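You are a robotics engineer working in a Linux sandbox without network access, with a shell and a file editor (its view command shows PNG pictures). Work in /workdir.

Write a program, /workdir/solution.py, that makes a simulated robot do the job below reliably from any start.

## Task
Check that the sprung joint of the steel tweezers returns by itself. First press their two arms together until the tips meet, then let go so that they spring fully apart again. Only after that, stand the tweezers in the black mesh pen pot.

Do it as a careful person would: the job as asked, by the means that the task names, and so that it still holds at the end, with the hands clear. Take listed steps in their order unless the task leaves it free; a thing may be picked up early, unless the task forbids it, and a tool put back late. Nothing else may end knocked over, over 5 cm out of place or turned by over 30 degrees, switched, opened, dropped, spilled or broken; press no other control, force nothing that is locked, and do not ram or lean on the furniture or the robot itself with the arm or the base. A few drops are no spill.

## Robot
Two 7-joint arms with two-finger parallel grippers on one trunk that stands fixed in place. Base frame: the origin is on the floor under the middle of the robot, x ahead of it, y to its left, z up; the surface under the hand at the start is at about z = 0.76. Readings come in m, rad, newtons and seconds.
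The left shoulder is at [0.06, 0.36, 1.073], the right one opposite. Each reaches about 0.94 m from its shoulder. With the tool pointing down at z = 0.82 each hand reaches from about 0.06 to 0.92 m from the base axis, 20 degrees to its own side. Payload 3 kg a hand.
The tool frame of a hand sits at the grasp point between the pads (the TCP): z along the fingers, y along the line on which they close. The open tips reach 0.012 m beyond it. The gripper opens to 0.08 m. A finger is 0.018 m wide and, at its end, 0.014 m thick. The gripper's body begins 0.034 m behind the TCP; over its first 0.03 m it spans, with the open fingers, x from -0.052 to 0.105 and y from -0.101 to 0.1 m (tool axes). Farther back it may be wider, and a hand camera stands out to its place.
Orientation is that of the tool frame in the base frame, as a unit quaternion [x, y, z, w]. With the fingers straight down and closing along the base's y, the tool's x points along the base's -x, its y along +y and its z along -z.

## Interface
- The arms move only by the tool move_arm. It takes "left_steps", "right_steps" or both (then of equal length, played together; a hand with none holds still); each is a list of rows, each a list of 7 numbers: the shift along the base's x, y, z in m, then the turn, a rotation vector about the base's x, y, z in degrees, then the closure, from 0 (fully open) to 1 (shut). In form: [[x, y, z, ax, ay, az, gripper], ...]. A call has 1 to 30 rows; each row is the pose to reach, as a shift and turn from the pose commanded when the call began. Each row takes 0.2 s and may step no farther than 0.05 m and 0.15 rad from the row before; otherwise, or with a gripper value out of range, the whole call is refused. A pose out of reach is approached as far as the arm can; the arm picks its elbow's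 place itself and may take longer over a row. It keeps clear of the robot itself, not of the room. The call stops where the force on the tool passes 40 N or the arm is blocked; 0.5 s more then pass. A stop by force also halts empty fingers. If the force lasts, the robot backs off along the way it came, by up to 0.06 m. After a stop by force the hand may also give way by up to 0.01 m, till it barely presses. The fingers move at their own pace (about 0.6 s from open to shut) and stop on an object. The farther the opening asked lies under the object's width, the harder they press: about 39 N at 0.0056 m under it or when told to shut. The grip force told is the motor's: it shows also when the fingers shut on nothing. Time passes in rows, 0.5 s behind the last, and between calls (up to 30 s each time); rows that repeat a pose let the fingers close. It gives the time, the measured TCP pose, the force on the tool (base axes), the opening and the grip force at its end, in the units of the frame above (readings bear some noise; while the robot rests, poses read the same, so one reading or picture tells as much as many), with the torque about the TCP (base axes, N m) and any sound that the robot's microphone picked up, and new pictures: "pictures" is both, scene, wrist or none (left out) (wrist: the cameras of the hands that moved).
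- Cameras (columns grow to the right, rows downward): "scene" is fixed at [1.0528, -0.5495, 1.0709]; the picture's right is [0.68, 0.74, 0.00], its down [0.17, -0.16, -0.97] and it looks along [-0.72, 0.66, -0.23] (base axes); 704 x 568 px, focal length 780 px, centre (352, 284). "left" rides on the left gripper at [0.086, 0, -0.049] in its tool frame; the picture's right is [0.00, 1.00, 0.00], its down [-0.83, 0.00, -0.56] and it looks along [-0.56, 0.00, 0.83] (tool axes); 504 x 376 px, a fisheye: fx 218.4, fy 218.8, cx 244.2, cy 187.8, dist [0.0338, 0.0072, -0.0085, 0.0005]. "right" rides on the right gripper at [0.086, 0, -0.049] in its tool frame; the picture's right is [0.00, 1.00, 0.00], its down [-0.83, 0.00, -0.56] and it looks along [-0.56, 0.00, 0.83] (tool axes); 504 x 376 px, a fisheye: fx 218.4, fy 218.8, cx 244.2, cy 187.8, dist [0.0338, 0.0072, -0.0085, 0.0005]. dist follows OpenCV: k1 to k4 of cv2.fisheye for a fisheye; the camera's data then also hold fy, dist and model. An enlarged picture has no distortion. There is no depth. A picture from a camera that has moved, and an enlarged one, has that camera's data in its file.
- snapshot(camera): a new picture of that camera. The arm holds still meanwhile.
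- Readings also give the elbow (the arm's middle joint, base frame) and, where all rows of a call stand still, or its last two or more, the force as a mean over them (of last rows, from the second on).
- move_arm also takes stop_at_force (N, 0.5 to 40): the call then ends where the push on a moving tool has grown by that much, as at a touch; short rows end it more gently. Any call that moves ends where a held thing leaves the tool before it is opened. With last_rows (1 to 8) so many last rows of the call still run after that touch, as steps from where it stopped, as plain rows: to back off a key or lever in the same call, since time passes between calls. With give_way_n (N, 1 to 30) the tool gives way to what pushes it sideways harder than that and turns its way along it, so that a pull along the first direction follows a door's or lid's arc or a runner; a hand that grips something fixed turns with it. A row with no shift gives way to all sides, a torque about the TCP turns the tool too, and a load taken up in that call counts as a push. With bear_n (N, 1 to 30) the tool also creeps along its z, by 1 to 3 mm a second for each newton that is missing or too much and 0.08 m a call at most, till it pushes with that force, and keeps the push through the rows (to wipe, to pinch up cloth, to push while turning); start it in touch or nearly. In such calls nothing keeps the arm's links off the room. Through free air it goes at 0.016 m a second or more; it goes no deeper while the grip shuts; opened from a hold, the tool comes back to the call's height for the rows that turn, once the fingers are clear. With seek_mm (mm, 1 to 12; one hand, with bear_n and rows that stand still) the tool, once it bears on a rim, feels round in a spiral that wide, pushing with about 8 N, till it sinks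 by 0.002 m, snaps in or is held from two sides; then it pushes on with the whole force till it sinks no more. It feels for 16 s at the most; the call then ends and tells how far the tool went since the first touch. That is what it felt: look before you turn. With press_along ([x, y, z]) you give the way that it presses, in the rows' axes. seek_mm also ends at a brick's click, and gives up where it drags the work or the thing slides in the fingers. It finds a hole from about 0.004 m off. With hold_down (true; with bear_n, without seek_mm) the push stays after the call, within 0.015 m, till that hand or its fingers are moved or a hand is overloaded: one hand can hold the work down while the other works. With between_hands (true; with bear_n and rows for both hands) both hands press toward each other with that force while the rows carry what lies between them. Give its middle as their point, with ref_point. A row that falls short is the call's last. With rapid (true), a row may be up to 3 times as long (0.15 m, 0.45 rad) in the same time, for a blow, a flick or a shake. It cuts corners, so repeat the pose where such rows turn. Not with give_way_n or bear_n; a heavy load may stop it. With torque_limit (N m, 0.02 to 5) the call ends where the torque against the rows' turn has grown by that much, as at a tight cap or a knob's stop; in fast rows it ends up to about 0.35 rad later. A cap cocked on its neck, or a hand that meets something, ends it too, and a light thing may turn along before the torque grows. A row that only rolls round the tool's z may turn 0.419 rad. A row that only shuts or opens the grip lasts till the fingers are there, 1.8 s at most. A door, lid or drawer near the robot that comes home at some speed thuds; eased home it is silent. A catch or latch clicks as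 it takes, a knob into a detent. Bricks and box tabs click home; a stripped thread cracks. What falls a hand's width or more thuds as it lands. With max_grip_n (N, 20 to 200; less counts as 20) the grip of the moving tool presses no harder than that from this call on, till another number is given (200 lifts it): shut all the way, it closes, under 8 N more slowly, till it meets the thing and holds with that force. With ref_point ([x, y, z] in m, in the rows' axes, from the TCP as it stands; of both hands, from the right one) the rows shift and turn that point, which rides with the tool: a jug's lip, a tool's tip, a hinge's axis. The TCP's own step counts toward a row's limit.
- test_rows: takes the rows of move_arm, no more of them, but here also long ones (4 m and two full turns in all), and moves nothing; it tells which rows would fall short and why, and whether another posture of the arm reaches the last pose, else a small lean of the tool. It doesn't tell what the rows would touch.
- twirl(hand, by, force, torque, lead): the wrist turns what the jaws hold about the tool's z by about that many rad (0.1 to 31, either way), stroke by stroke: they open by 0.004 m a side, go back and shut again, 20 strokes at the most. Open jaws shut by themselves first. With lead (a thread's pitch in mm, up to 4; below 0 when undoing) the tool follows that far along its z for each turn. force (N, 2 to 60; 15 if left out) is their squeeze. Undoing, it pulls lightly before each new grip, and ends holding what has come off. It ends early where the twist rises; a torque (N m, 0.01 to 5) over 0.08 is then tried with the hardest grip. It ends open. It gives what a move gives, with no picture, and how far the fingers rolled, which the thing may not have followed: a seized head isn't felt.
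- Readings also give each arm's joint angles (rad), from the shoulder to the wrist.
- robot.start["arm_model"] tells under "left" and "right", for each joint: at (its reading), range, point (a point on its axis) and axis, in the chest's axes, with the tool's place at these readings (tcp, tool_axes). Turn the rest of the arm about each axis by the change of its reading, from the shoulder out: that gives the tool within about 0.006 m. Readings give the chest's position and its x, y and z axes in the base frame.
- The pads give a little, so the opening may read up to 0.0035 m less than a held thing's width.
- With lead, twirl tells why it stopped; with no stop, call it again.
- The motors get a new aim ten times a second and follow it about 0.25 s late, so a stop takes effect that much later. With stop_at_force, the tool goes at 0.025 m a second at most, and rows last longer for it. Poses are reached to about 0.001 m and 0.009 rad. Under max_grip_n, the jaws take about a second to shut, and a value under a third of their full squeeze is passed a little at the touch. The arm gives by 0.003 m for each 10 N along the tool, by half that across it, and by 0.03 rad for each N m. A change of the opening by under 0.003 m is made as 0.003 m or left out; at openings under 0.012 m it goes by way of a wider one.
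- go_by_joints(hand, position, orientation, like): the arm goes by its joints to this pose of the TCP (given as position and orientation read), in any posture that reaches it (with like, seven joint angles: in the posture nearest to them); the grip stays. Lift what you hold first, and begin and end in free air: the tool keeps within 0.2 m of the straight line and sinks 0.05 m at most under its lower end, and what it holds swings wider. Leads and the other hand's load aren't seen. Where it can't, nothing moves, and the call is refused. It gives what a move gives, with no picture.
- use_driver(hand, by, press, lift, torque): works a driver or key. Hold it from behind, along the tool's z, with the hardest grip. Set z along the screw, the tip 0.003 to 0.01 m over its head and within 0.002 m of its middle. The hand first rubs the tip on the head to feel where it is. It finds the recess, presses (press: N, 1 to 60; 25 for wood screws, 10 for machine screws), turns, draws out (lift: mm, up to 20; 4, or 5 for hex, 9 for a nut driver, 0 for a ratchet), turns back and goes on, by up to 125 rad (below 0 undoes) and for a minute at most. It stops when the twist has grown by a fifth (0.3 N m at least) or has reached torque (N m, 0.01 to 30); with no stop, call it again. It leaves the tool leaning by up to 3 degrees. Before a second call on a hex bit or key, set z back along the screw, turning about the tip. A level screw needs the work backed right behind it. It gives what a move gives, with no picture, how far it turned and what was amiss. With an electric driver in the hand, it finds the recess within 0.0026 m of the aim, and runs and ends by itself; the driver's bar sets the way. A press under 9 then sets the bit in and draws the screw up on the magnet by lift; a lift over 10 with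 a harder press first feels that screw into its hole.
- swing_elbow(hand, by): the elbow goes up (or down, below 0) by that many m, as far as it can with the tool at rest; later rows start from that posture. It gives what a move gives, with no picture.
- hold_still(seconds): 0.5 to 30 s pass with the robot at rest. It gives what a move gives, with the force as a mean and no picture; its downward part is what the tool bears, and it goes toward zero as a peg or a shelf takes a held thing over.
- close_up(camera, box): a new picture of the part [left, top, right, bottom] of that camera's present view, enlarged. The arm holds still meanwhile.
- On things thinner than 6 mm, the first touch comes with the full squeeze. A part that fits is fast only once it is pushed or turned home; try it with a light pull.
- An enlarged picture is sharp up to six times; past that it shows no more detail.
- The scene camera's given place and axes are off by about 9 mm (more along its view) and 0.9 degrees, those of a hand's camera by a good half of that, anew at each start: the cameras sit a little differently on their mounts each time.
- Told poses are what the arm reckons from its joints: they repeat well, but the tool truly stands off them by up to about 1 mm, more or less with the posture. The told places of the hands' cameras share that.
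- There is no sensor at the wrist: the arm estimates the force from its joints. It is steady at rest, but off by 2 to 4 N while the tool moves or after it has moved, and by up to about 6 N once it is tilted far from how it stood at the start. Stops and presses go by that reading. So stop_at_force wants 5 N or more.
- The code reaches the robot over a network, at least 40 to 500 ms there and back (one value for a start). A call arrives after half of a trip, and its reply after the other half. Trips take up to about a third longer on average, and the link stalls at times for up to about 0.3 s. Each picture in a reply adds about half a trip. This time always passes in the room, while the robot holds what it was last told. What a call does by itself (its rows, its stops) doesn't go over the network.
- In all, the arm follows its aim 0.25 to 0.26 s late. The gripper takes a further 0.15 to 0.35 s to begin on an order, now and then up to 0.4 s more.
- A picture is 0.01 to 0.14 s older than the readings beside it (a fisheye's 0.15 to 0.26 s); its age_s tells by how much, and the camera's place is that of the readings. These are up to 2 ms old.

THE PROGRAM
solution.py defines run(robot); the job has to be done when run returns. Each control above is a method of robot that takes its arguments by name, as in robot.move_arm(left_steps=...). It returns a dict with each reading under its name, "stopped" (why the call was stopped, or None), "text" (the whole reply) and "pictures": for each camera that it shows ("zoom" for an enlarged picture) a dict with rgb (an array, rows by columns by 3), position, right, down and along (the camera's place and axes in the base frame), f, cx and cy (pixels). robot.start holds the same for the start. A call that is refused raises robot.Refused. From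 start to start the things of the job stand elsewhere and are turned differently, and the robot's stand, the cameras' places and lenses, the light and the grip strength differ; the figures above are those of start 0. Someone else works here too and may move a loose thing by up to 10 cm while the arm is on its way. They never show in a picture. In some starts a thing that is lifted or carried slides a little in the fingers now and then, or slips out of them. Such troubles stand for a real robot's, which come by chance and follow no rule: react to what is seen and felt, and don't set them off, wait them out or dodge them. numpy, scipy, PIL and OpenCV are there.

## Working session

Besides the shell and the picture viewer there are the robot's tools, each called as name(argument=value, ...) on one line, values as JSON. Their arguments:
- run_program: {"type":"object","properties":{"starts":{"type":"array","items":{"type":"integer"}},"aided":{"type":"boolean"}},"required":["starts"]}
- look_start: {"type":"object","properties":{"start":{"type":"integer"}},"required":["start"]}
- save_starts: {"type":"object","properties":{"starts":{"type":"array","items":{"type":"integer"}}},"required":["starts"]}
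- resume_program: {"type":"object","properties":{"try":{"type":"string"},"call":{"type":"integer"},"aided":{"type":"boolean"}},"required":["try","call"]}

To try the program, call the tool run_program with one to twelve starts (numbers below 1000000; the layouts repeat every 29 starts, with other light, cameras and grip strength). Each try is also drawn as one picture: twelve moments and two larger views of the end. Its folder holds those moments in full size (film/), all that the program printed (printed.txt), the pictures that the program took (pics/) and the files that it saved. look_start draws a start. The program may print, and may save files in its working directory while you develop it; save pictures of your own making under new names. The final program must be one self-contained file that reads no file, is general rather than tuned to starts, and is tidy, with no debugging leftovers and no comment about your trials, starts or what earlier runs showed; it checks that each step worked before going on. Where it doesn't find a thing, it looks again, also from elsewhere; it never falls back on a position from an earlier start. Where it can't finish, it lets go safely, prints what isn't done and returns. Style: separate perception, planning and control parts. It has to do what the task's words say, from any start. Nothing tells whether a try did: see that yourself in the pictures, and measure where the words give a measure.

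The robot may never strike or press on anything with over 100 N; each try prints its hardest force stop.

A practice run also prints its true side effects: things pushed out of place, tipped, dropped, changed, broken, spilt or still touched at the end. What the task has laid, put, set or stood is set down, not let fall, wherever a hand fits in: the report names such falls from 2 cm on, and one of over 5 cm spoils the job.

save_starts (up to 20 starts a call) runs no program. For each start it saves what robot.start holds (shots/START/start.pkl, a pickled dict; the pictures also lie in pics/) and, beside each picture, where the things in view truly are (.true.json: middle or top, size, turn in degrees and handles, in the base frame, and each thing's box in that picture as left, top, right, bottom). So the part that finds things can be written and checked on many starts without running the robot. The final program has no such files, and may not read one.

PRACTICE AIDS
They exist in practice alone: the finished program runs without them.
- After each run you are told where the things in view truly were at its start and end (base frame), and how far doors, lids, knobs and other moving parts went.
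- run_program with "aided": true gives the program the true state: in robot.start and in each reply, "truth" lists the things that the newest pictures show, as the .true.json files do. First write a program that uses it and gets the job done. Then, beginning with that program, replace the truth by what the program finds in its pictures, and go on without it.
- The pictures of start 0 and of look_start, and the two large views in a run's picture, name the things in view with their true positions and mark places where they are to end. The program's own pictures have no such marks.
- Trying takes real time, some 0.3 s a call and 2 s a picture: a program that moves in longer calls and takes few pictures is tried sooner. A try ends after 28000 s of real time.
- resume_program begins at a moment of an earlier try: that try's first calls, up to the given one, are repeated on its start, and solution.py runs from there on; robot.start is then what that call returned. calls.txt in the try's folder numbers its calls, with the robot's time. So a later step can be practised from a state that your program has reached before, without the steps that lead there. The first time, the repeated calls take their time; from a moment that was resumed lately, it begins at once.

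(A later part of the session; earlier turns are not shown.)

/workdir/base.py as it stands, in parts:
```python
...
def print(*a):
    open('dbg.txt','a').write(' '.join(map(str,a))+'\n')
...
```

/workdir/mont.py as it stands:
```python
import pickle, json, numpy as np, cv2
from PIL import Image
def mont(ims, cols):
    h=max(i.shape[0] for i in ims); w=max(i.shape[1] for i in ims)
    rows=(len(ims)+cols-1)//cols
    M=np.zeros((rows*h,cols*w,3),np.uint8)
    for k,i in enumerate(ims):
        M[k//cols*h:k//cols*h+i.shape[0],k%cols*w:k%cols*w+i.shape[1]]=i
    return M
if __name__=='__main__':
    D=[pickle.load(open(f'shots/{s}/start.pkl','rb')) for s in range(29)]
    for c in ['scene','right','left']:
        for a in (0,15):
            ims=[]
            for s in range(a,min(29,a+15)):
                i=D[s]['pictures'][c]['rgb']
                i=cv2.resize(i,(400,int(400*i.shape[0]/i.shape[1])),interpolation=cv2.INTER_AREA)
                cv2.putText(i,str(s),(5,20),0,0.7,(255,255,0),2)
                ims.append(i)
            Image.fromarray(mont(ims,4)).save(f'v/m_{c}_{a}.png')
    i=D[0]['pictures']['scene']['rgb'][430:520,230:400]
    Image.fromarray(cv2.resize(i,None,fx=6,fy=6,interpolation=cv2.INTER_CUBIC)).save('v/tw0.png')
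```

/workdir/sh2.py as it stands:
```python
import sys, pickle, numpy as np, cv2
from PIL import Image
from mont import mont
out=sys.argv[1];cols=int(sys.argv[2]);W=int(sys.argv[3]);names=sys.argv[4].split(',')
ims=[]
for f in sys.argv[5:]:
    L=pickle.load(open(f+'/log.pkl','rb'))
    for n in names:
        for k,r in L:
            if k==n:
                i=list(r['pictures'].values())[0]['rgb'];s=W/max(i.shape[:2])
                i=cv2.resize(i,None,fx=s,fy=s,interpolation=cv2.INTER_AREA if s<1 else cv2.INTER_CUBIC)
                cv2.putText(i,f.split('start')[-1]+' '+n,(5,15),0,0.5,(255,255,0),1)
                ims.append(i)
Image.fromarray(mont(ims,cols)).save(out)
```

run_program(starts=[14,15,16,17,18,19], aided=true)

```text
start 14: the program ran to its end; ended at 105 s after 85 calls; force stops 0; side effects: tweezers was dropped, not set down; picture: runs/007_start14/film.png
truly, at the start (base frame, m): tweezers arm middle [0.591, -0.166, 0.767], turned to -0.0 degrees (shut 0.0, open 4.0); tweezers middle [0.584, -0.156, 0.767], turned 0.0 degrees; pen pot top [0.318, -0.005, 0.764], turned 157.0 degrees; pen pot middle [0.318, -0.005, 0.809], turned 157.0 degrees; plywood disc middle [0.55, -0.35, 0.763], turned -50.0 degrees; plastic grass tuft middle [0.677, -0.017, 0.769], turned -102.0 degrees; plywood disc middle [0.68, -0.35, 0.763], turned -90.0 degrees; hard rubber glue board middle [0.59, -0.16, 0.761], turned -88.0 degrees; bulb tester switch middle [0.794, -0.34, 0.785], turned to -11.0 degrees (shut -11.0, open 11.0); glue gun trigger middle [0.806, 0.029, 0.776], turned to -0.0 degrees (shut 0.0, open 20.0); glue gun middle [0.796, 0.02, 0.776], turned -90.0 degrees; glue gun cord middle [0.829, 0.028, 0.774]; glue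 stick in the gun middle [0.824, -0.045, 0.774], slid to -0.0 (shut 0.0, open 0.045)
truly, at the end (base frame, m): tweezers arm middle [0.619, -0.197, 0.774], turned to -0.0 degrees (shut 0.0, open 4.0); tweezers middle [0.613, -0.19, 0.766], turned 133.0 degrees; pen pot top [0.318, -0.005, 0.764], turned 157.0 degrees; hard rubber glue board middle [0.59, -0.16, 0.761], turned -88.0 degrees; plastic grass tuft middle [0.677, -0.017, 0.769], turned -102.0 degrees; plywood disc middle [0.55, -0.35, 0.763], turned -50.0 degrees; plywood disc middle [0.68, -0.35, 0.763], turned -90.0 degrees; glue gun switch middle [0.765, 0.008, 0.788], slid to -0.0 (shut 0.0, open 0.006); glue stick in the gun middle [0.824, -0.045, 0.774], slid to -0.0 (shut 0.0, open 0.045); bulb tester switch middle [0.794, -0.34, 0.785], turned to -11.0 degrees (shut -11.0, open 11.0); glue gun middle [0.796, 0.02, 0.776], turned -90.0 degrees; glue gun trigger middle [0.806, 0.029, 0.776], turned to -0.0 degrees (shut 0.0, open 20.0); glue gun cord middle [0.829, 0.028, 0.774]; pen pot middle [0.318, -0.005, 0.809], turned 157.0 degrees; wide craft stick middle [0.614, 0.513, 0.761], turned -23.0 degrees; glue gun plug middle [1.02, -0.13, 0.814], turned -90.0 degrees
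truly, parts that move: tweezers arm turns from 0 (shut) to 4 (open) degrees: -0 at the start, -0 to 4.1 on the way, -0 at the end; bulb tester switch turns from -11 (shut) to 11 (open) degrees: -11 at the start, -11 to -11 on the way, -11 at the end; glue gun trigger turns from 0 (shut) to 20 (open) degrees: -0 at the start, -0 to -0 on the way, -0 at the end; glue stick in the gun slides from 0 (shut) to 45 (open) mm: -0 at the start, -0 to -0 on the way, -0 at the end; glue gun switch slides from 0 (shut) to 6 (open) mm: -0 at the start, -0 to -0 on the way, -0 at the end

start 15: the program ran to its end; ended at 121 s after 87 calls; force stops 1, the hardest at 40 N; side effects: tweezers was dropped, not set down; picture: runs/007_start15/film.png
truly, at the start (base frame, m): tweezers arm middle [0.591, -0.066, 0.767], turned to -0.0 degrees (shut 0.0, open 4.0); tweezers middle [0.584, -0.056, 0.767], turned 0.0 degrees; pen pot top [0.34, 0.153, 0.764], turned -64.0 degrees; plywood disc middle [0.55, -0.25, 0.763], turned -50.0 degrees; plywood disc middle [0.68, -0.25, 0.763], turned -90.0 degrees; hard rubber glue board middle [0.59, -0.06, 0.761], turned -88.0 degrees; wood chip middle [0.672, 0.276, 0.761], turned -90.0 degrees; plastic grass tuft middle [0.677, 0.083, 0.769], turned -102.0 degrees; pen pot middle [0.34, 0.153, 0.809], turned -64.0 degrees; bulb tester switch middle [0.794, -0.24, 0.785], turned to -11.0 degrees (shut -11.0, open 11.0); glue gun switch middle [0.765, 0.108, 0.788], slid to -0.0 (shut 0.0, open 0.006); glue gun trigger middle [0.806, 0.129, 0.776], turned to -0.0 degrees (shut 0.0, open 20.0); glue gun middle [0.796, 0.12, 0.776], turned -90.0 degrees; glue gun cord middle [0.829, 0.128, 0.774]; glue stick in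 the gun middle [0.824, 0.055, 0.774], slid to -0.0 (shut 0.0, open 0.045)
truly, at the end (base frame, m): tweezers arm middle [0.427, -0.237, 0.764], turned to -0.0 degrees (shut 0.0, open 4.0); tweezers middle [0.422, -0.248, 0.764], turned 120.0 degrees; pen pot top [0.34, 0.153, 0.764], turned -64.0 degrees; plywood disc middle [0.549, -0.25, 0.763], turned -50.0 degrees; hard rubber glue board middle [0.593, -0.061, 0.761], turned -86.0 degrees; plywood disc middle [0.68, -0.25, 0.763], turned -90.0 degrees; bulb tester switch middle [0.794, -0.24, 0.785], turned to -11.0 degrees (shut -11.0, open 11.0); plastic grass tuft middle [0.677, 0.083, 0.769], turned -102.0 degrees; pen pot middle [0.34, 0.153, 0.809], turned -64.0 degrees; glue gun switch middle [0.765, 0.108, 0.788], slid to -0.0 (shut 0.0, open 0.006); wide craft stick middle [0.614, 0.613, 0.761], turned -23.0 degrees; glue stick in the gun middle [0.824, 0.055, 0.774], slid to -0.0 (shut 0.0, open 0.045)
truly, parts that move: tweezers arm turns from 0 (shut) to 4 (open) degrees: -0 at the start, -0 to 4.1 on the way, -0 at the end; bulb tester switch turns from -11 (shut) to 11 (open) degrees: -11 at the start, -11 to -11 on the way, -11 at the end; glue gun switch slides from 0 (shut) to 6 (open) mm: -0 at the start, -0 to -0 on the way, -0 at the end; glue gun trigger turns from 0 (shut) to 20 (open) degrees: -0 at the start, -0 to -0 on the way, -0 at the end; glue stick in the gun slides from 0 (shut) to 45 (open) mm: -0 at the start, -0 to -0 on the way, -0 at the end

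start 16: the program ran to its end; ended at 100 s after 84 calls; force stops 0; side effects: tweezers was dropped, not set down; picture: runs/007_start16/film.png
truly, at the start (base frame, m): tweezers arm middle [0.591, -0.116, 0.767], turned to -0.0 degrees (shut 0.0, open 4.0); tweezers middle [0.584, -0.106, 0.767], turned 0.0 degrees; pen pot top [0.287, 0.081, 0.764], turned 124.0 degrees; plywood disc middle [0.55, -0.3, 0.763], turned -50.0 degrees; plywood disc middle [0.68, -0.3, 0.763], turned -90.0 degrees; plastic grass tuft middle [0.677, 0.033, 0.769], turned -102.0 degrees; pen pot middle [0.287, 0.081, 0.809], turned 124.0 degrees; hard rubber glue board middle [0.59, -0.11, 0.761], turned -88.0 degrees; glue gun trigger middle [0.806, 0.079, 0.776], turned to -0.0 degrees (shut 0.0, open 20.0); bulb tester switch middle [0.795, -0.29, 0.785], turned to -11.0 degrees (shut -11.0, open 11.0); glue gun middle [0.796, 0.07, 0.776], turned -90.0 degrees; glue gun cord middle [0.829, 0.079, 0.774]; glue stick in the gun middle [0.824, 0.005, 0.774], slid to -0.0 (shut 0.0, open 0.045)
truly, at the end (base frame, m): tweezers arm middle [0.484, -0.247, 0.771], turned to -0.0 degrees (shut 0.0, open 4.0); tweezers middle [0.487, -0.256, 0.763], turned -73.0 degrees; pen pot top [0.287, 0.081, 0.764], turned 124.0 degrees; plywood disc middle [0.55, -0.3, 0.763], turned -50.0 degrees; hard rubber glue board middle [0.59, -0.11, 0.761], turned -88.0 degrees; plywood disc middle [0.68, -0.3, 0.763], turned -90.0 degrees; pen pot middle [0.287, 0.081, 0.809], turned 124.0 degrees; wide craft stick middle [0.613, 0.563, 0.761], turned -23.0 degrees
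truly, parts that move: tweezers arm turns from 0 (shut) to 4 (open) degrees: -0 at the start, -0 to 4.1 on the way, -0 at the end; glue gun trigger turns from 0 (shut) to 20 (open) degrees: -0 at the start, -0 to -0 on the way, -0 at the end; bulb tester switch turns from -11 (shut) to 11 (open) degrees: -11 at the start, -11 to -11 on the way, -11 at the end; glue stick in the gun slides from 0 (shut) to 45 (open) mm: -0 at the start, -0 to -0 on the way, -0 at the end; glue gun switch slides from 0 (shut) to 6 (open) mm: -0 at the start, -0 to -0 on the way, -0 at the end

start 17: the program ran to its end; ended at 105 s after 70 calls; force stops 0; side effects: tweezers was dropped, not set down; picture: runs/007_start17/film.png
truly, at the start (base frame, m): tweezers arm middle [0.591, -0.166, 0.767], turned to -0.0 degrees (shut 0.0, open 4.0); tweezers middle [0.584, -0.156, 0.767], turned 0.0 degrees; pen pot top [0.276, 0.044, 0.764], turned -132.0 degrees; plywood disc middle [0.55, -0.35, 0.763], turned -50.0 degrees; hard rubber glue board middle [0.59, -0.16, 0.761], turned -88.0 degrees; plywood disc middle [0.68, -0.35, 0.763], turned -90.0 degrees; plastic grass tuft middle [0.677, -0.017, 0.769], turned -102.0 degrees; pen pot middle [0.276, 0.044, 0.809], turned -132.0 degrees; glue gun trigger middle [0.806, 0.029, 0.776], turned to -0.0 degrees (shut 0.0, open 20.0); bulb tester switch middle [0.794, -0.34, 0.785], turned to -11.0 degrees (shut -11.0, open 11.0); glue gun middle [0.796, 0.02, 0.776], turned -90.0 degrees; glue gun cord middle [0.829, 0.028, 0.774]; glue stick in the gun middle [0.824, -0.045, 0.774], slid to -0.0 (shut 0.0, open 0.045)
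truly, at the end (base frame, m): tweezers arm middle [0.587, 0.225, 0.761], turned to -0.0 degrees (shut 0.0, open 4.0); tweezers middle [0.58, 0.219, 0.77], turned -137.0 degrees; pen pot top [0.276, 0.044, 0.764], turned -132.0 degrees; wood chip middle [0.672, 0.176, 0.761], turned -90.0 degrees; plastic grass tuft middle [0.677, -0.017, 0.769], turned -102.0 degrees; glue gun switch middle [0.765, 0.008, 0.788], slid to -0.0 (shut 0.0, open 0.006); pen pot middle [0.276, 0.044, 0.809], turned -132.0 degrees; glue gun trigger middle [0.806, 0.029, 0.776], turned to -0.0 degrees (shut 0.0, open 20.0); glue gun middle [0.796, 0.02, 0.776], turned -90.0 degrees; glue gun cord middle [0.829, 0.028, 0.774]; hard rubber glue board middle [0.59, -0.16, 0.761], turned -88.0 degrees; glue stick in the gun middle [0.824, -0.045, 0.774], slid to -0.0 (shut 0.0, open 0.045); wide craft stick middle [0.614, 0.513, 0.761], turned -23.0 degrees
truly, parts that move: tweezers arm turns from 0 (shut) to 4 (open) degrees: -0 at the start, -0 to 4.1 on the way, -0 at the end; glue gun trigger turns from 0 (shut) to 20 (open) degrees: -0 at the start, -0 to -0 on the way, -0 at the end; bulb tester switch turns from -11 (shut) to 11 (open) degrees: -11 at the start, -11 to -11 on the way, -11 at the end; glue stick in the gun slides from 0 (shut) to 45 (open) mm: -0 at the start, -0 to -0 on the way, -0 at the end; glue gun switch slides from 0 (shut) to 6 (open) mm: -0 at the start, -0 to -0 on the way, -0 at the end; socket box switch turns from -11 (shut) to 11 (open) degrees: 11 at the start, 11 to 11 on the way, 11 at the end

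start 18: the program crashed; ended at 106 s after 66 calls; force stops 0; side effects: tweezers is still touched; tweezers arm is still touched; picture: runs/007_start18/film.png
truly, at the start (base frame, m): tweezers arm middle [0.591, -0.116, 0.767], turned to -0.0 degrees (shut 0.0, open 4.0); tweezers middle [0.584, -0.106, 0.767], turned 0.0 degrees; pen pot top [0.412, 0.257, 0.764], turned -155.0 degrees; plastic grass tuft middle [0.677, 0.033, 0.769], turned -102.0 degrees; glue gun switch middle [0.765, 0.058, 0.788], slid to -0.0 (shut 0.0, open 0.006); plywood disc middle [0.55, -0.3, 0.763], turned -50.0 degrees; pen pot middle [0.412, 0.257, 0.809], turned -155.0 degrees; glue gun trigger middle [0.806, 0.079, 0.776], turned to -0.0 degrees (shut 0.0, open 20.0); glue gun middle [0.796, 0.07, 0.776], turned -90.0 degrees; glue gun cord middle [0.829, 0.078, 0.774]; plywood disc middle [0.68, -0.3, 0.763], turned -90.0 degrees; hard rubber glue board middle [0.59, -0.11, 0.761], turned -88.0 degrees; glue stick in the gun middle [0.824, 0.005, 0.774], slid to -0.0 (shut 0.0, open 0.045); bulb tester switch middle [0.794, -0.29, 0.785], turned to -11.0 degrees (shut -11.0, open 11.0)
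truly, at the end (base frame, m): tweezers arm middle [0.4, -0.129, 0.961], turned to 4.1 degrees (shut 0.0, open 4.0); tweezers middle [0.409, -0.129, 0.958], turned 115.0 degrees; pen pot top [0.412, 0.257, 0.764], turned -155.0 degrees; hard rubber glue board middle [0.59, -0.11, 0.761], turned -88.0 degrees; plywood disc middle [0.55, -0.301, 0.763], turned -50.0 degrees; plywood disc middle [0.68, -0.3, 0.763], turned -90.0 degrees; plastic grass tuft middle [0.677, 0.033, 0.769], turned -102.0 degrees; wide craft stick middle [0.614, 0.563, 0.761], turned -23.0 degrees; pen pot middle [0.412, 0.257, 0.809], turned -155.0 degrees
truly, parts that move: tweezers arm turns from 0 (shut) to 4 (open) degrees: -0 at the start, -0 to 4.1 on the way, 4.1 at the end; glue gun switch slides from 0 (shut) to 6 (open) mm: -0 at the start, -0 to -0 on the way, -0 at the end; glue gun trigger turns from 0 (shut) to 20 (open) degrees: -0 at the start, -0 to -0 on the way, -0 at the end; glue stick in the gun slides from 0 (shut) to 45 (open) mm: -0 at the start, -0 to -0 on the way, -0 at the end; bulb tester switch turns from -11 (shut) to 11 (open) degrees: -11 at the start, -11 to -11 on the way, -11 at the end
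Traceback (most recent call last):
  File "solution.py", line 90, in run
    az=rad(rng.uniform(90,300));a.go(H,np.r_[spot[:2],0.98],az,rad(rng.uniform(-40,35)));look('held%d'%it,[174,40,314,360])
                                ~~~~^^^^^^^^^^^^^^^^^^^^^^^^^^^^^^^^^^^^^^^^^^^^^^^^^^^^
  File "solution.py", line 24, in go
    s.last=s.r.move_arm(**{h+'_steps':rows},**k)
           ~~~~~~~~~~~~^^^^^^^^^^^^^^^^^^^^^^^^^
Refused: row 1 steps farther than a row can; nothing moved

start 19: the program ran to its end; ended at 102 s after 86 calls; force stops 1, the hardest at 40 N; side effects: tweezers was dropped, not set down; picture: runs/007_start19/film.png
truly, at the start (base frame, m): tweezers arm middle [0.591, -0.116, 0.767], turned to -0.0 degrees (shut 0.0, open 4.0); tweezers middle [0.584, -0.106, 0.767], turned 0.0 degrees; pen pot top [0.419, 0.072, 0.764], turned -34.0 degrees; pen pot middle [0.419, 0.072, 0.809], turned -34.0 degrees; plastic grass tuft middle [0.677, 0.033, 0.769], turned -102.0 degrees; plywood disc middle [0.55, -0.3, 0.763], turned -50.0 degrees; plywood disc middle [0.68, -0.3, 0.763], turned -90.0 degrees; glue gun switch middle [0.765, 0.058, 0.788], slid to -0.0 (shut 0.0, open 0.006); hard rubber glue board middle [0.59, -0.11, 0.761], turned -88.0 degrees; glue gun trigger middle [0.806, 0.079, 0.776], turned to -0.0 degrees (shut 0.0, open 20.0); bulb tester switch middle [0.795, -0.29, 0.785], turned to -11.0 degrees (shut -11.0, open 11.0); glue gun middle [0.796, 0.07, 0.776], turned -90.0 degrees; glue gun cord middle [0.829, 0.079, 0.774]; glue stick in the gun middle [0.824, 0.005, 0.774], slid to -0.0 (shut 0.0, open 0.045)
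truly, at the end (base frame, m): tweezers arm middle [0.54, -0.18, 0.773], turned to -0.0 degrees (shut 0.0, open 4.0); tweezers middle [0.532, -0.183, 0.765], turned -156.0 degrees; pen pot top [0.419, 0.072, 0.764], turned -34.0 degrees; hard rubber glue board middle [0.59, -0.11, 0.761], turned -88.0 degrees; plywood disc middle [0.55, -0.3, 0.763], turned -50.0 degrees; plywood disc middle [0.68, -0.3, 0.763], turned -90.0 degrees; bulb tester switch middle [0.795, -0.29, 0.785], turned to -11.0 degrees (shut -11.0, open 11.0); plastic grass tuft middle [0.677, 0.033, 0.769], turned -102.0 degrees; pen pot middle [0.419, 0.072, 0.809], turned -34.0 degrees; glue gun switch middle [0.765, 0.058, 0.788], slid to -0.0 (shut 0.0, open 0.006); glue stick in the gun middle [0.824, 0.005, 0.774], slid to -0.0 (shut 0.0, open 0.045); glue gun middle [0.796, 0.07, 0.776], turned -90.0 degrees; glue gun trigger middle [0.806, 0.079, 0.776], turned to -0.0 degrees (shut 0.0, open 20.0); glue gun cord middle [0.829, 0.079, 0.774]; wide craft stick middle [0.613, 0.563, 0.761], turned -23.0 degrees; bulb tester cord middle [0.948, -0.312, 0.808]
truly, parts that move: tweezers arm turns from 0 (shut) to 4 (open) degrees: -0 at the start, -0 to 4.1 on the way, -0 at the end; glue gun switch slides from 0 (shut) to 6 (open) mm: -0 at the start, -0 to -0 on the way, -0 at the end; glue gun trigger turns from 0 (shut) to 20 (open) degrees: -0 at the start, -0 to -0 on the way, -0 at the end; bulb tester switch turns from -11 (shut) to 11 (open) degrees: -11 at the start, -11 to -11 on the way, -11 at the end; glue stick in the gun slides from 0 (shut) to 45 (open) mm: -0 at the start, -0 to -0 on the way, -0 at the end
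```

```bash
cd /workdir; cat > dropsum.py <<'E'
import re
for s in range(14,20):
    print('==',s)
    for l in open(f'runs/007_start{s}/dbg.txt'):
        if l.startswith('held'): print(l.split()[0],re.search(r'(\S+) (\S+) (\S+) \[[^]]*\] intool',l).groups(),l[l.index('intool'):].strip())
        if l.startswith('  test') or l.startswith('  off') or (l.startswith('  stop') and 'as much' not in l): print(l[:260].strip())
E
python3 dropsum.py; python3 sh2.py v/a.png 6 266 tz1,tz2,tz3,tz4 runs/007_start{14,15,16,17,18,19}
```

```text
== 14
held0 ('27.0', '33', '4.1') intool [-30.   2.  -7.] [19. -2. 27.] w 0.0072
held1 ('11.0', '13', '4.1') intool [-27.   1.  -7.] [19. -2. 31.] w 0.0074
off 0.005690632543593336 out of reach, approached as far as the arm can: row 12 (row 12: the arm is stretched; short by 0.006 m and 0.105 rad)
test [0.6  0.07 0.88] 436 right hand would fall short: row 1, 2, 3, 4, 5, 6, 7, 8, 9 (row 1: the arm is stretched; short by 0. ... right hand would fall short: row 1, 2, 3, 4, 5, 6, 7, 8, 9 (row 1: the arm is stretched; short by 0.009 m and 0.524 rad; anothe
held2 ('31.0', '90', '-0.0') intool [-30.  -0.  -6.] [23.  1. 23.] w 0.0072
held3 ('-44.0', '91', '-0.0') intool [-29.   0.  -6.] [22.  0. 29.] w 0.0072
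held4 ('133.0', '90', '0.3') intool [-29.   0.  -7.] [18.  0. 30.] w 0.0072
== 15
held0 ('138.0', '73', '4.1') intool [-30.   1.  -7.] [19. -2. 28.] w 0.0076
held1 ('111.0', '89', '0.4') intool [-29.  -1.  -6.] [23. -0. 24.] w 0.0076
held2 ('-58.0', '90', '0.3') intool [-29.   0.  -7.] [22. -0. 23.] w 0.0076
stop 81.2 stopped in row 7 (right hand): the force on the tool passed its limit at 40 N (the reading [0.4487, -0.1627, 0.7748]
held3 ('-87.0', '90', '0.7') intool [-30.   1.  -6.] [22.  0. 22.] w 0.0076
held4 ('105.0', '90', '0.6') intool [-30.  -0.  -6.] [23. -0. 23.] w 0.0076
== 16
held0 ('58.0', '41', '4.1') intool [-30.   2.  -6.] [19. -3. 28.] w 0.0078
held1 ('177.0', '153', '4.1') intool [-30.  -1.  -7.] [18.  3. 29.] w 0.0077
held2 ('-105.0', '168', '4.1') intool [-29.  -2.  -6.] [20.  4. 28.] w 0.0078
held3 ('-17.0', '123', '4.1') intool [-29.  -1.  -7.] [19.  2. 29.] w 0.0077
held4 ('2.0', '175', '4.1') intool [-31.  -1.  -7.] [19.  2. 28.] w 0.0077
== 17
held0 ('31.0', '67', '4.1') intool [-30.   1.  -7.] [19. -3. 28.] w 0.0073
held1 ('-13.0', '89', '-0.0') intool [-30.  -0.  -5.] [23.  0. 23.] w 0.0073
held2 ('-54.0', '90', '-0.0') intool [-30.   0.  -6.] [23.  0. 23.] w 0.0073
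held3 ('42.0', '90', '-0.0') intool [-30.   1.  -6.] [23. -0. 23.] w 0.0073
test [0.61 0.25 0.88] 223 right hand would fall short: row 1, 2, 3, 4, 5, 6, 7, 8, 9, 10 (row 1: the arm is stretched; short b ... right hand would fall short: row 1, 2, 3, 4, 5, 6, 7, 8, 9, 10 (row 1: the arm is stretched; short by 0.014 m and 0.07 rad; no
test [0.61 0.25 0.88] 583 right hand would fall short: row 1, 2, 3, 4, 5, 6, 8, 9, 10 (row 1: the arm is stretched; short by 0 ... right hand would fall short: row 1, 2, 3, 4, 5, 6, 8, 9, 10 (row 1: the arm is stretched; short by 0.015 m and 0.663 rad; no cl
== 18
held0 ('119.0', '45', '4.1') intool [-31.   1.  -6.] [19. -3. 28.] w 0.0073
held1 ('22.0', '37', '4.1') intool [-30.   1.  -6.] [20. -1. 29.] w 0.0077
held2 ('-144.0', '177', '4.1') intool [-29.  -1.  -7.] [19.  4. 29.] w 0.0073
== 19
held0 ('142.0', '37', '4.1') intool [-31.   1.  -8.] [18. -2. 27.] w 0.0076
stop 32.2 stopped in row 8 (right hand): the force on the tool passed its limit at 40 N (the reading [0.4755, -0.2036, 0.7751]
held1 ('44.0', '90', '-0.0') intool [-28.   0.  -8.] [23.  0. 23.] w 0.0076
held2 ('114.0', '90', '-0.0') intool [-30.  -1.  -5.] [21. -0. 27.] w 0.0076
held3 ('-104.0', '90', '0.0') intool [-30.   0.  -9.] [18.  0. 27.] w 0.0076
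held4 ('-155.0', '90', '0.2') intool [-28.   1.  -7.] [20.  1. 29.] w 0.0076
```

View /workdir/v/a.png

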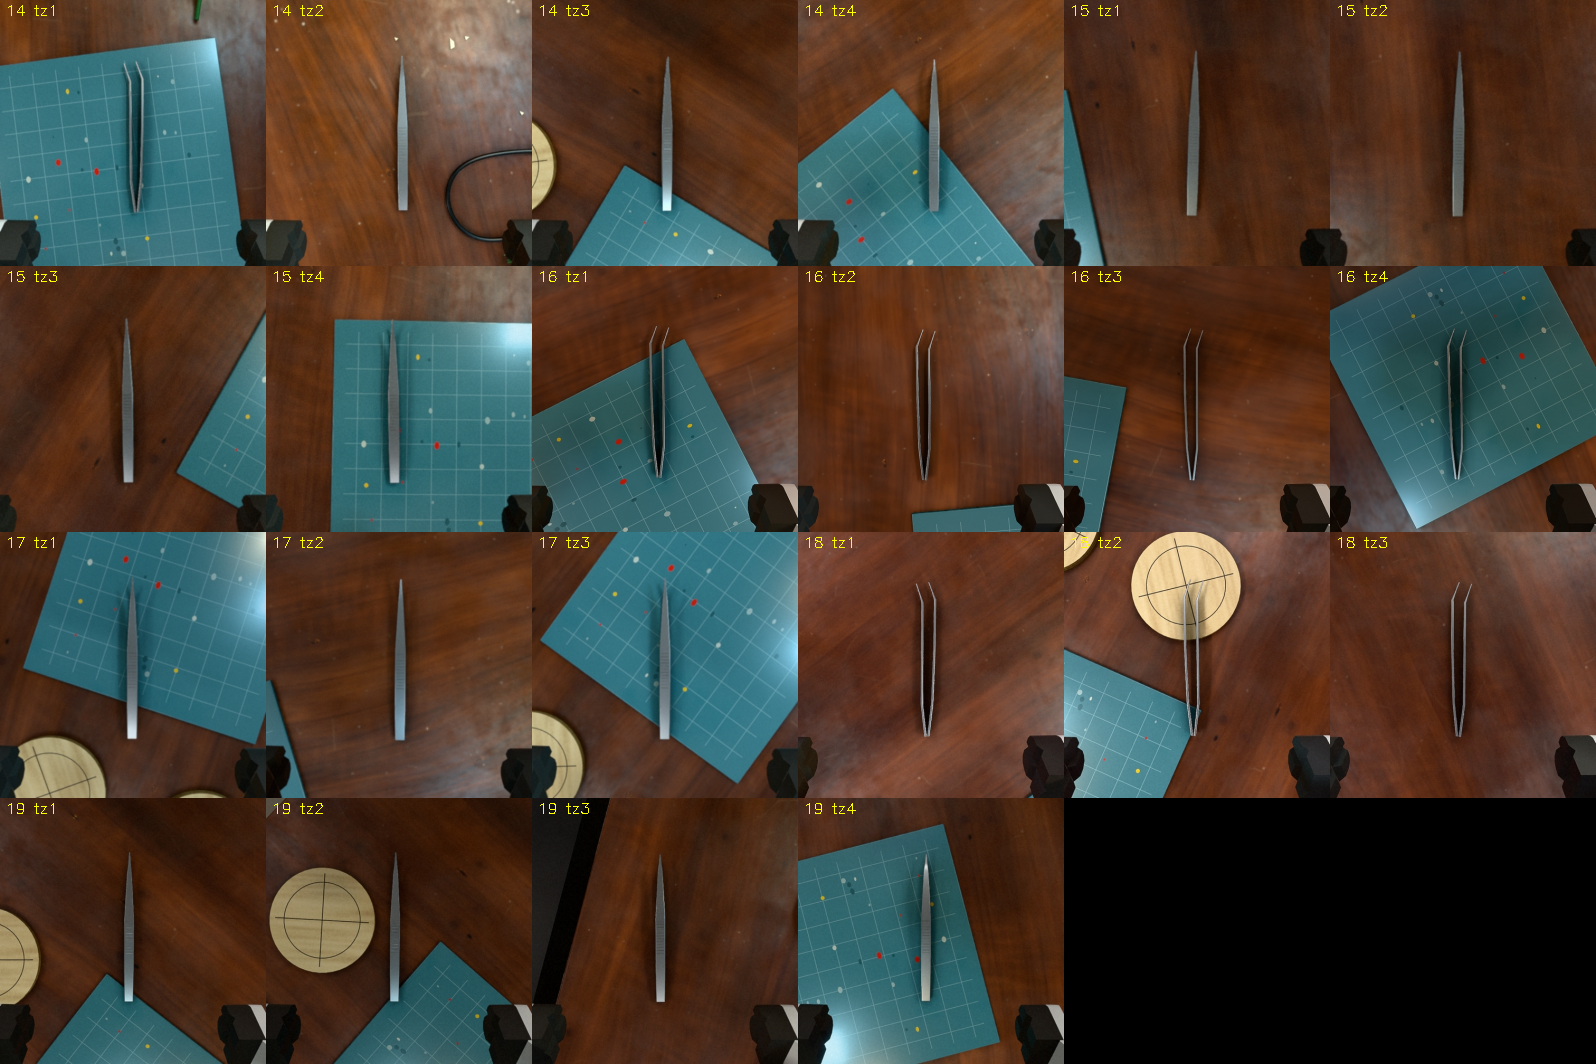

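```bash
cd /workdir; cat > p1.py <<'E'
import cv2
import numpy as np
from scipy.optimize import least_squares, minimize
from scipy.spatial.transform import Rotation

TABLE_Z = 0.76
UP = np.array([0.0, 0.0, 1.0])


def heading(angle):
    return np.array([np.cos(angle), np.sin(angle), 0.0])


class View:
    """One picture of a hand camera, with the pose of the tool that carried it."""

    def __init__(self, picture, tcp, tool_axes, mount_error=np.zeros(6)):
        self.picture = picture
        self.rgb = np.asarray(picture["rgb"], np.float32)
        self.tcp, self.tool_axes = tcp, tool_axes
        told = np.column_stack([picture[k] for k in ("right", "down", "along")])
        self.origin = np.asarray(picture["position"]) + tool_axes @ mount_error[:3]
        self.axes = Rotation.from_rotvec(tool_axes @ mount_error[3:]).as_matrix() @ told

    def corrected(self, mount_error):
        return View(self.picture, self.tcp, self.tool_axes, mount_error)

    def project(self, points):
        p = self.picture
        x, y, z = np.moveaxis((points - self.origin) @ self.axes, -1, 0)
        if p.get("model") == "fisheye":
            r = np.hypot(x, y) + 1e-12
            angle = np.arctan2(r, z)
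            scale = angle * np.polyval([*p["dist"][::-1], 1.0], angle ** 2) / r
            scale = np.where(angle < 1.1, scale, 1e4)
        else:
            scale = 1.0 / np.maximum(z, 1e-4)
        return np.stack([p["cx"] + p["f"] * scale * x, p["cy"] + p.get("fy", p["f"]) * scale * y], -1)

    def sample(self, image, points):
        """Values of an image of this view at points in space; NaN outside the picture."""
        uv = (self.project(points) - 0.5).astype(np.float32)
        flat = np.clip(uv.reshape(-1, uv.shape[-2], 2), -9, 9999)
        values = cv2.remap(image, flat, None, cv2.INTER_LINEAR, borderValue=[np.nan] * 4)
        return values.reshape(uv.shape[:-1] + image.shape[2:])

    def own_hand(self, points):
        """Which points the hand's own fingers and body may hide."""
        rays = (points - self.origin) @ self.tool_axes
        eye = (self.origin - self.tcp) @ self.tool_axes
        return rays[..., 0] * (0.016 - eye[2]) < (0.014 - eye[0]) * rays[..., 2]


def plane_grid(centre, half, step, z):
    ticks = np.arange(-half, half + step / 2, step)
    x, y = np.meshgrid(centre[0] + ticks, centre[1] + ticks)
    return np.dstack([x, y, np.full_like(x, z)])


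def table_texture(view, grid):
    points_hidden = view.own_hand(grid)
    grey = view.sample(np.log(view.rgb.mean(2) + 10), grid)
    valid = np.isfinite(grey) & ~points_hidden
    grey = np.nan_to_num(grey)
    detail = cv2.GaussianBlur(grey, (0, 0), 1.2) - cv2.GaussianBlur(grey, (0, 0), 6)
    detail /= np.sqrt(cv2.GaussianBlur(detail ** 2, (0, 0), 8)) + 0.01
    return np.clip(128 + 40 * detail, 0, 255).astype(np.uint8), cv2.erode(valid.astype(np.uint8), np.ones((25, 25)))


def matched_rays(a, b):
    """Tool-frame rays of two views towards the same spots of the table."""
    step = 0.001
    grid = plane_grid((a.origin + b.origin) / 2, 0.25, step, TABLE_Z)
    (first, valid_a), (second, valid_b) = table_texture(a, grid), table_texture(b, grid)
    spots = cv2.goodFeaturesToTrack(first, 300, 0.02, 9, mask=valid_a & valid_b, blockSize=9)
    if spots is None:
        return np.zeros((0, 3)), np.zeros((0, 3))
    flow = dict(winSize=(25, 25), maxLevel=2)
    there, found, error = cv2.calcOpticalFlowPyrLK(first, second, spots, None, **flow)
    back = cv2.calcOpticalFlowPyrLK(second, first, there, None, **flow)[0]
    good = (found[:, 0] > 0) & (np.linalg.norm(back - spots, axis=2)[:, 0] < 0.5) & (error[:, 0] < 16)
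    rays = []
    for view, pixels in ((a, spots), (b, there)):
        points = grid[0, 0] + step * np.c_[pixels[good, 0], np.zeros(good.sum())]
        rays.append((points - view.origin) @ view.tool_axes)
    return rays


def calibrate(views, dbg=False):
    pairs = [(a, b, *matched_rays(a, b)) for i, a in enumerate(views) for b in views[:i]]

    def on_table(view, rays, x):
        origin = view.origin + view.tool_axes @ x[:3]
        rays = Rotation.from_rotvec(x[3:6]).apply(rays) @ view.tool_axes.T
        return origin + rays * (TABLE_Z + x[6] - origin[2]) / rays[:, 2:], rays[:, :2] / rays[:, 2:]

    def misfit(x):
        parts = [x / [0.005, 0.005, 0.005, 0.01, 0.01, 0.01, 0.002]]
        for a, b, rays_a, rays_b in pairs:
            (at_a, slope_a), (at_b, slope_b) = on_table(a, rays_a, x), on_table(b, rays_b, x)
            gap, parallax = (at_a - at_b)[:, :2], slope_a - slope_b
            height = -(gap * parallax).sum(1) / ((parallax ** 2).sum(1) + 0.04)
            parts += [(gap + height[:, None] * parallax).ravel() / 0.0006, height / 0.003]
        return np.concatenate(parts)

    fit = least_squares(misfit, np.zeros(7), loss="soft_l1", x_scale=0.005)
    fit = least_squares(misfit, fit.x, loss="cauchy", x_scale=0.005)
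    if dbg: print([len(p[2]) for p in pairs], np.median(np.abs(fit.fun)).round(2), (fit.x*1000).round(1))
    return fit.x[:6]
E
cat > data.py <<'E'
import pickle, glob, numpy as np
from scipy.spatial.transform import Rotation
def load(d): 
    out={}
    for k,r in pickle.load(open(d+'/log.pkl','rb')): out[k]=r
    return out
def view(V,r,e=np.zeros(6),h='right'):
    p=r['pictures'];p=p.get('zoom') or p[h]
    return V(p,np.array(r[h+'_position']),Rotation.from_quat(r[h+'_orientation']).as_matrix(),e)
def tr(r,n):
    t=[x for x in r['truth'] if x['name']==n and 'centre' in x]
    return t[0] if t else None
def twtruth(r):
    m=tr(r,'tweezers arm');t=tr(r,'tweezers')
    if not (m and t): return None
    pv=np.array(m['pivot']);d=Rotation.from_rotvec(np.array(m['axis'])*np.radians(-4.0)).apply(np.array(t['centre'])-pv);d/=np.linalg.norm(d)
    return pv-0.002*d,np.arctan2(d[1],d[0]),t['tilt']
R1=sorted(glob.glob('runs/005_*')+glob.glob('runs/006_*'));R2=sorted(glob.glob('runs/007_*'))
E
cat > t1.py <<'E'
from p1 import *; from data import *; import time
np.set_printoptions(suppress=True,linewidth=160)
E={}
for d in R1:
    L=load(d);t=time.time()
    print(d[5:],end=' ')
    E[d]=calibrate([view(View,L[k]) for k in ('start','top180z','topz')],True)
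    print(' '*12,end='');calibrate([view(View,L[k]) for k in ('top180z','topz','sq_over')],True)
for d in R2:
    L=load(d);print(d[5:],end=' ');E[d]=calibrate([view(View,L[k]) for k in ('start','sz0','tz0')],True)
pickle.dump(E,open('cal.pkl','wb'));print(time.time()-t)
E
python3 t1.py
```

```text
005_start0 [185, 36, 64] 0.28 [-7.4  5.6  1.1  9.   1.1  4.5  0.5]
            [64, 186, 42] 0.2 [-5.6  7.8  0.9 -2.5 -6.1 34.4  0.6]
005_start1 [126, 35, 67] 0.21 [-4.2  7.1  4.5  1.9  9.1 -3.7 -1.4]
            [67, 119, 49] 0.19 [-4.9  8.9  3.9  1.  11.5 11.3  0.5]
005_start22 [176, 20, 57] 0.3 [-6.1 -1.4  1.2  4.4 12.4  1.3  0.3]
            [57, 161, 40] 0.17 [-5.8  0.3  3.4  1.1  5.7 16.   0.6]
005_start26 [213, 31, 60] 0.25 [-8.1  1.7  3.5  1.7  3.7 -3.9  1.5]
            [60, 155, 31] 0.15 [-7.6  3.   5.4 -3.6 -2.8 11.7  1. ]
006_start10 [162, 32, 59] 0.37 [ 3.6  0.9 -8.5  1.3 12.6  8.2  0.3]
            [59, 102, 46] 0.19 [  1.    2.9  -3.1 -14.8   7.9  43.4  -0.3]
006_start11 [198, 19, 50] 0.29 [-8.2 -0.1  3.9  2.6  8.7 -9.  -0.4]
            [50, 169, 31] 0.19 [-5.6  1.6  3.9 -0.6 -0.7  5.3  1.1]
006_start12 [185, 27, 52] 0.33 [-6.2  1.8  2.4  3.9 -2.6 -8.   0.2]
            [52, 174, 42] 0.19 [-7.9  3.6  3.8 -0.9 -1.8 11.5  0.9]
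006_start13 [217, 14, 55] 0.27 [ 1.4 -1.5  1.5  7.7 11.7  5.  -1.5]
            [55, 159, 35] 0.18 [ 2.4  0.1  1.7 -2.   7.4 27.9  0.1]
006_start2 [60, 5, 18] 0.37 [-4.3  9.4 -1.9  6.2 14.2  3.   1.2]
            [18, 23, 41] 0.19 [-4.7 -8.2 -1.1 11.2  6.   2.3  0.1]
006_start3 [157, 17, 56] 0.27 [ -6.3  -3.8   0.2 -10.7   9.9  -8.8   0.4]
            [56, 139, 29] 0.2 [-5.  -1.7  2.3 -8.4  0.  -0.1  0.7]
006_start4 [98, 12, 49] 0.25 [-12.   -4.1  10.    4.4   6.6   0.5  -0.6]
            [49, 155, 33] 0.21 [-9.5 -2.   9.3 -3.2 -0.9 24.1  0.8]
006_start5 [141, 27, 61] 0.29 [  8.2  -5.5 -12.3  -2.4   5.7   2.9  -0. ]
            [61, 97, 39] 0.18 [  3.5  -4.4  -6.5 -18.2   7.7  32.6  -0.5]
006_start6 [178, 26, 49] 0.28 [ -7.5  -7.7   5.5  -3.4   7.7 -10.4   1.4]
            [49, 130, 38] 0.21 [-7.6 -6.1  8.3 -2.5  0.8 -2.7  0.9]
006_start7 [232, 39, 56] 0.26 [-2.5 -2.1 -1.5  1.8  3.2  1.7  0.7]
            [56, 134, 32] 0.18 [-1.6 -1.  -0.  -0.3 -3.2 10.7  1.2]
006_start8 [143, 29, 69] 0.29 [  1.3  -2.8  -4.7  -6.7   2.6 -10.3  -0.4]
            [69, 159, 38] 0.16 [ -3.3   1.3   0.4 -35.2   3.3  58.4  -0.5]
006_start9 [113, 16, 54] 0.3 [-2.3 -1.8  1.6 -8.2  9.2 -2.8  0.4]
            [54, 124, 37] 0.2 [-1.9  0.9  2.7 -9.5  4.  15.7  0.5]
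007_start14 [175, 23, 62] 0.35 [ 1.8 -2.6 -3.2 -2.8  7.9  8.4  2. ]
007_start15 [127, 22, 31] 0.36 [-8.   1.1  7.1 -4.3 17.9 -9.7  2.3]
007_start16 [194, 32, 52] 0.26 [ 0.2  6.3 -2.4 -5.2 15.1  4.5  1.5]
007_start17 [93, 7, 67] 0.24 [-7.2  0.8  2.2  8.8  1.1 -5.   2.1]
007_start18 [191, 22, 43] 0.29 [-10.7   4.6  -2.5   0.5  18.3   6.3   0.8]
007_start19 [104, 8, 53] 0.31 [-0.2  2.3 -7.2 -3.   6.1 -0.8 -2.3]
1.393918514251709
```

```bash
cd /workdir; cat > t2.py <<'E'
from p1 import *; from data import *; from PIL import Image
E=pickle.load(open('cal.pkl','rb'))
out=[]
for d,k in [(R1[0],'topz'),(R1[5],'topz'),(R1[9],'topz'),(R2[0],'tz2'),(R2[1],'tz2'),(R2[3],'tz2'),(R1[0],'gripz'),(R1[5],'gripz')]:
    r=load(d)[k];v=view(View,r,E[d]);P,az,tilt=twtruth(r)
    s,t=np.meshgrid(np.arange(-10,135,.1),np.arange(-10,10,.1)*-1)
    pts=P+s[...,None]*heading(az)/1000+t[...,None]*heading(az+np.pi/2)/1000
    pts[...,2]=P[2]+np.interp(s,[75,124],[0.004,0.0005])
    im=np.nan_to_num(v.sample(v.rgb,pts)*1.5).clip(0,255).astype(np.uint8)
    for x in range(0,130,10): im[:12,100+x*10]=255;im[-12:,100+x*10]=255
    for y in (50,100,150): im[y,:60]=255;im[y,-60:]=255
    out.append(im)
Image.fromarray(np.vstack(out)).save('v/a.png')
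E
python3 t2.py
```

```text
(no output)
```

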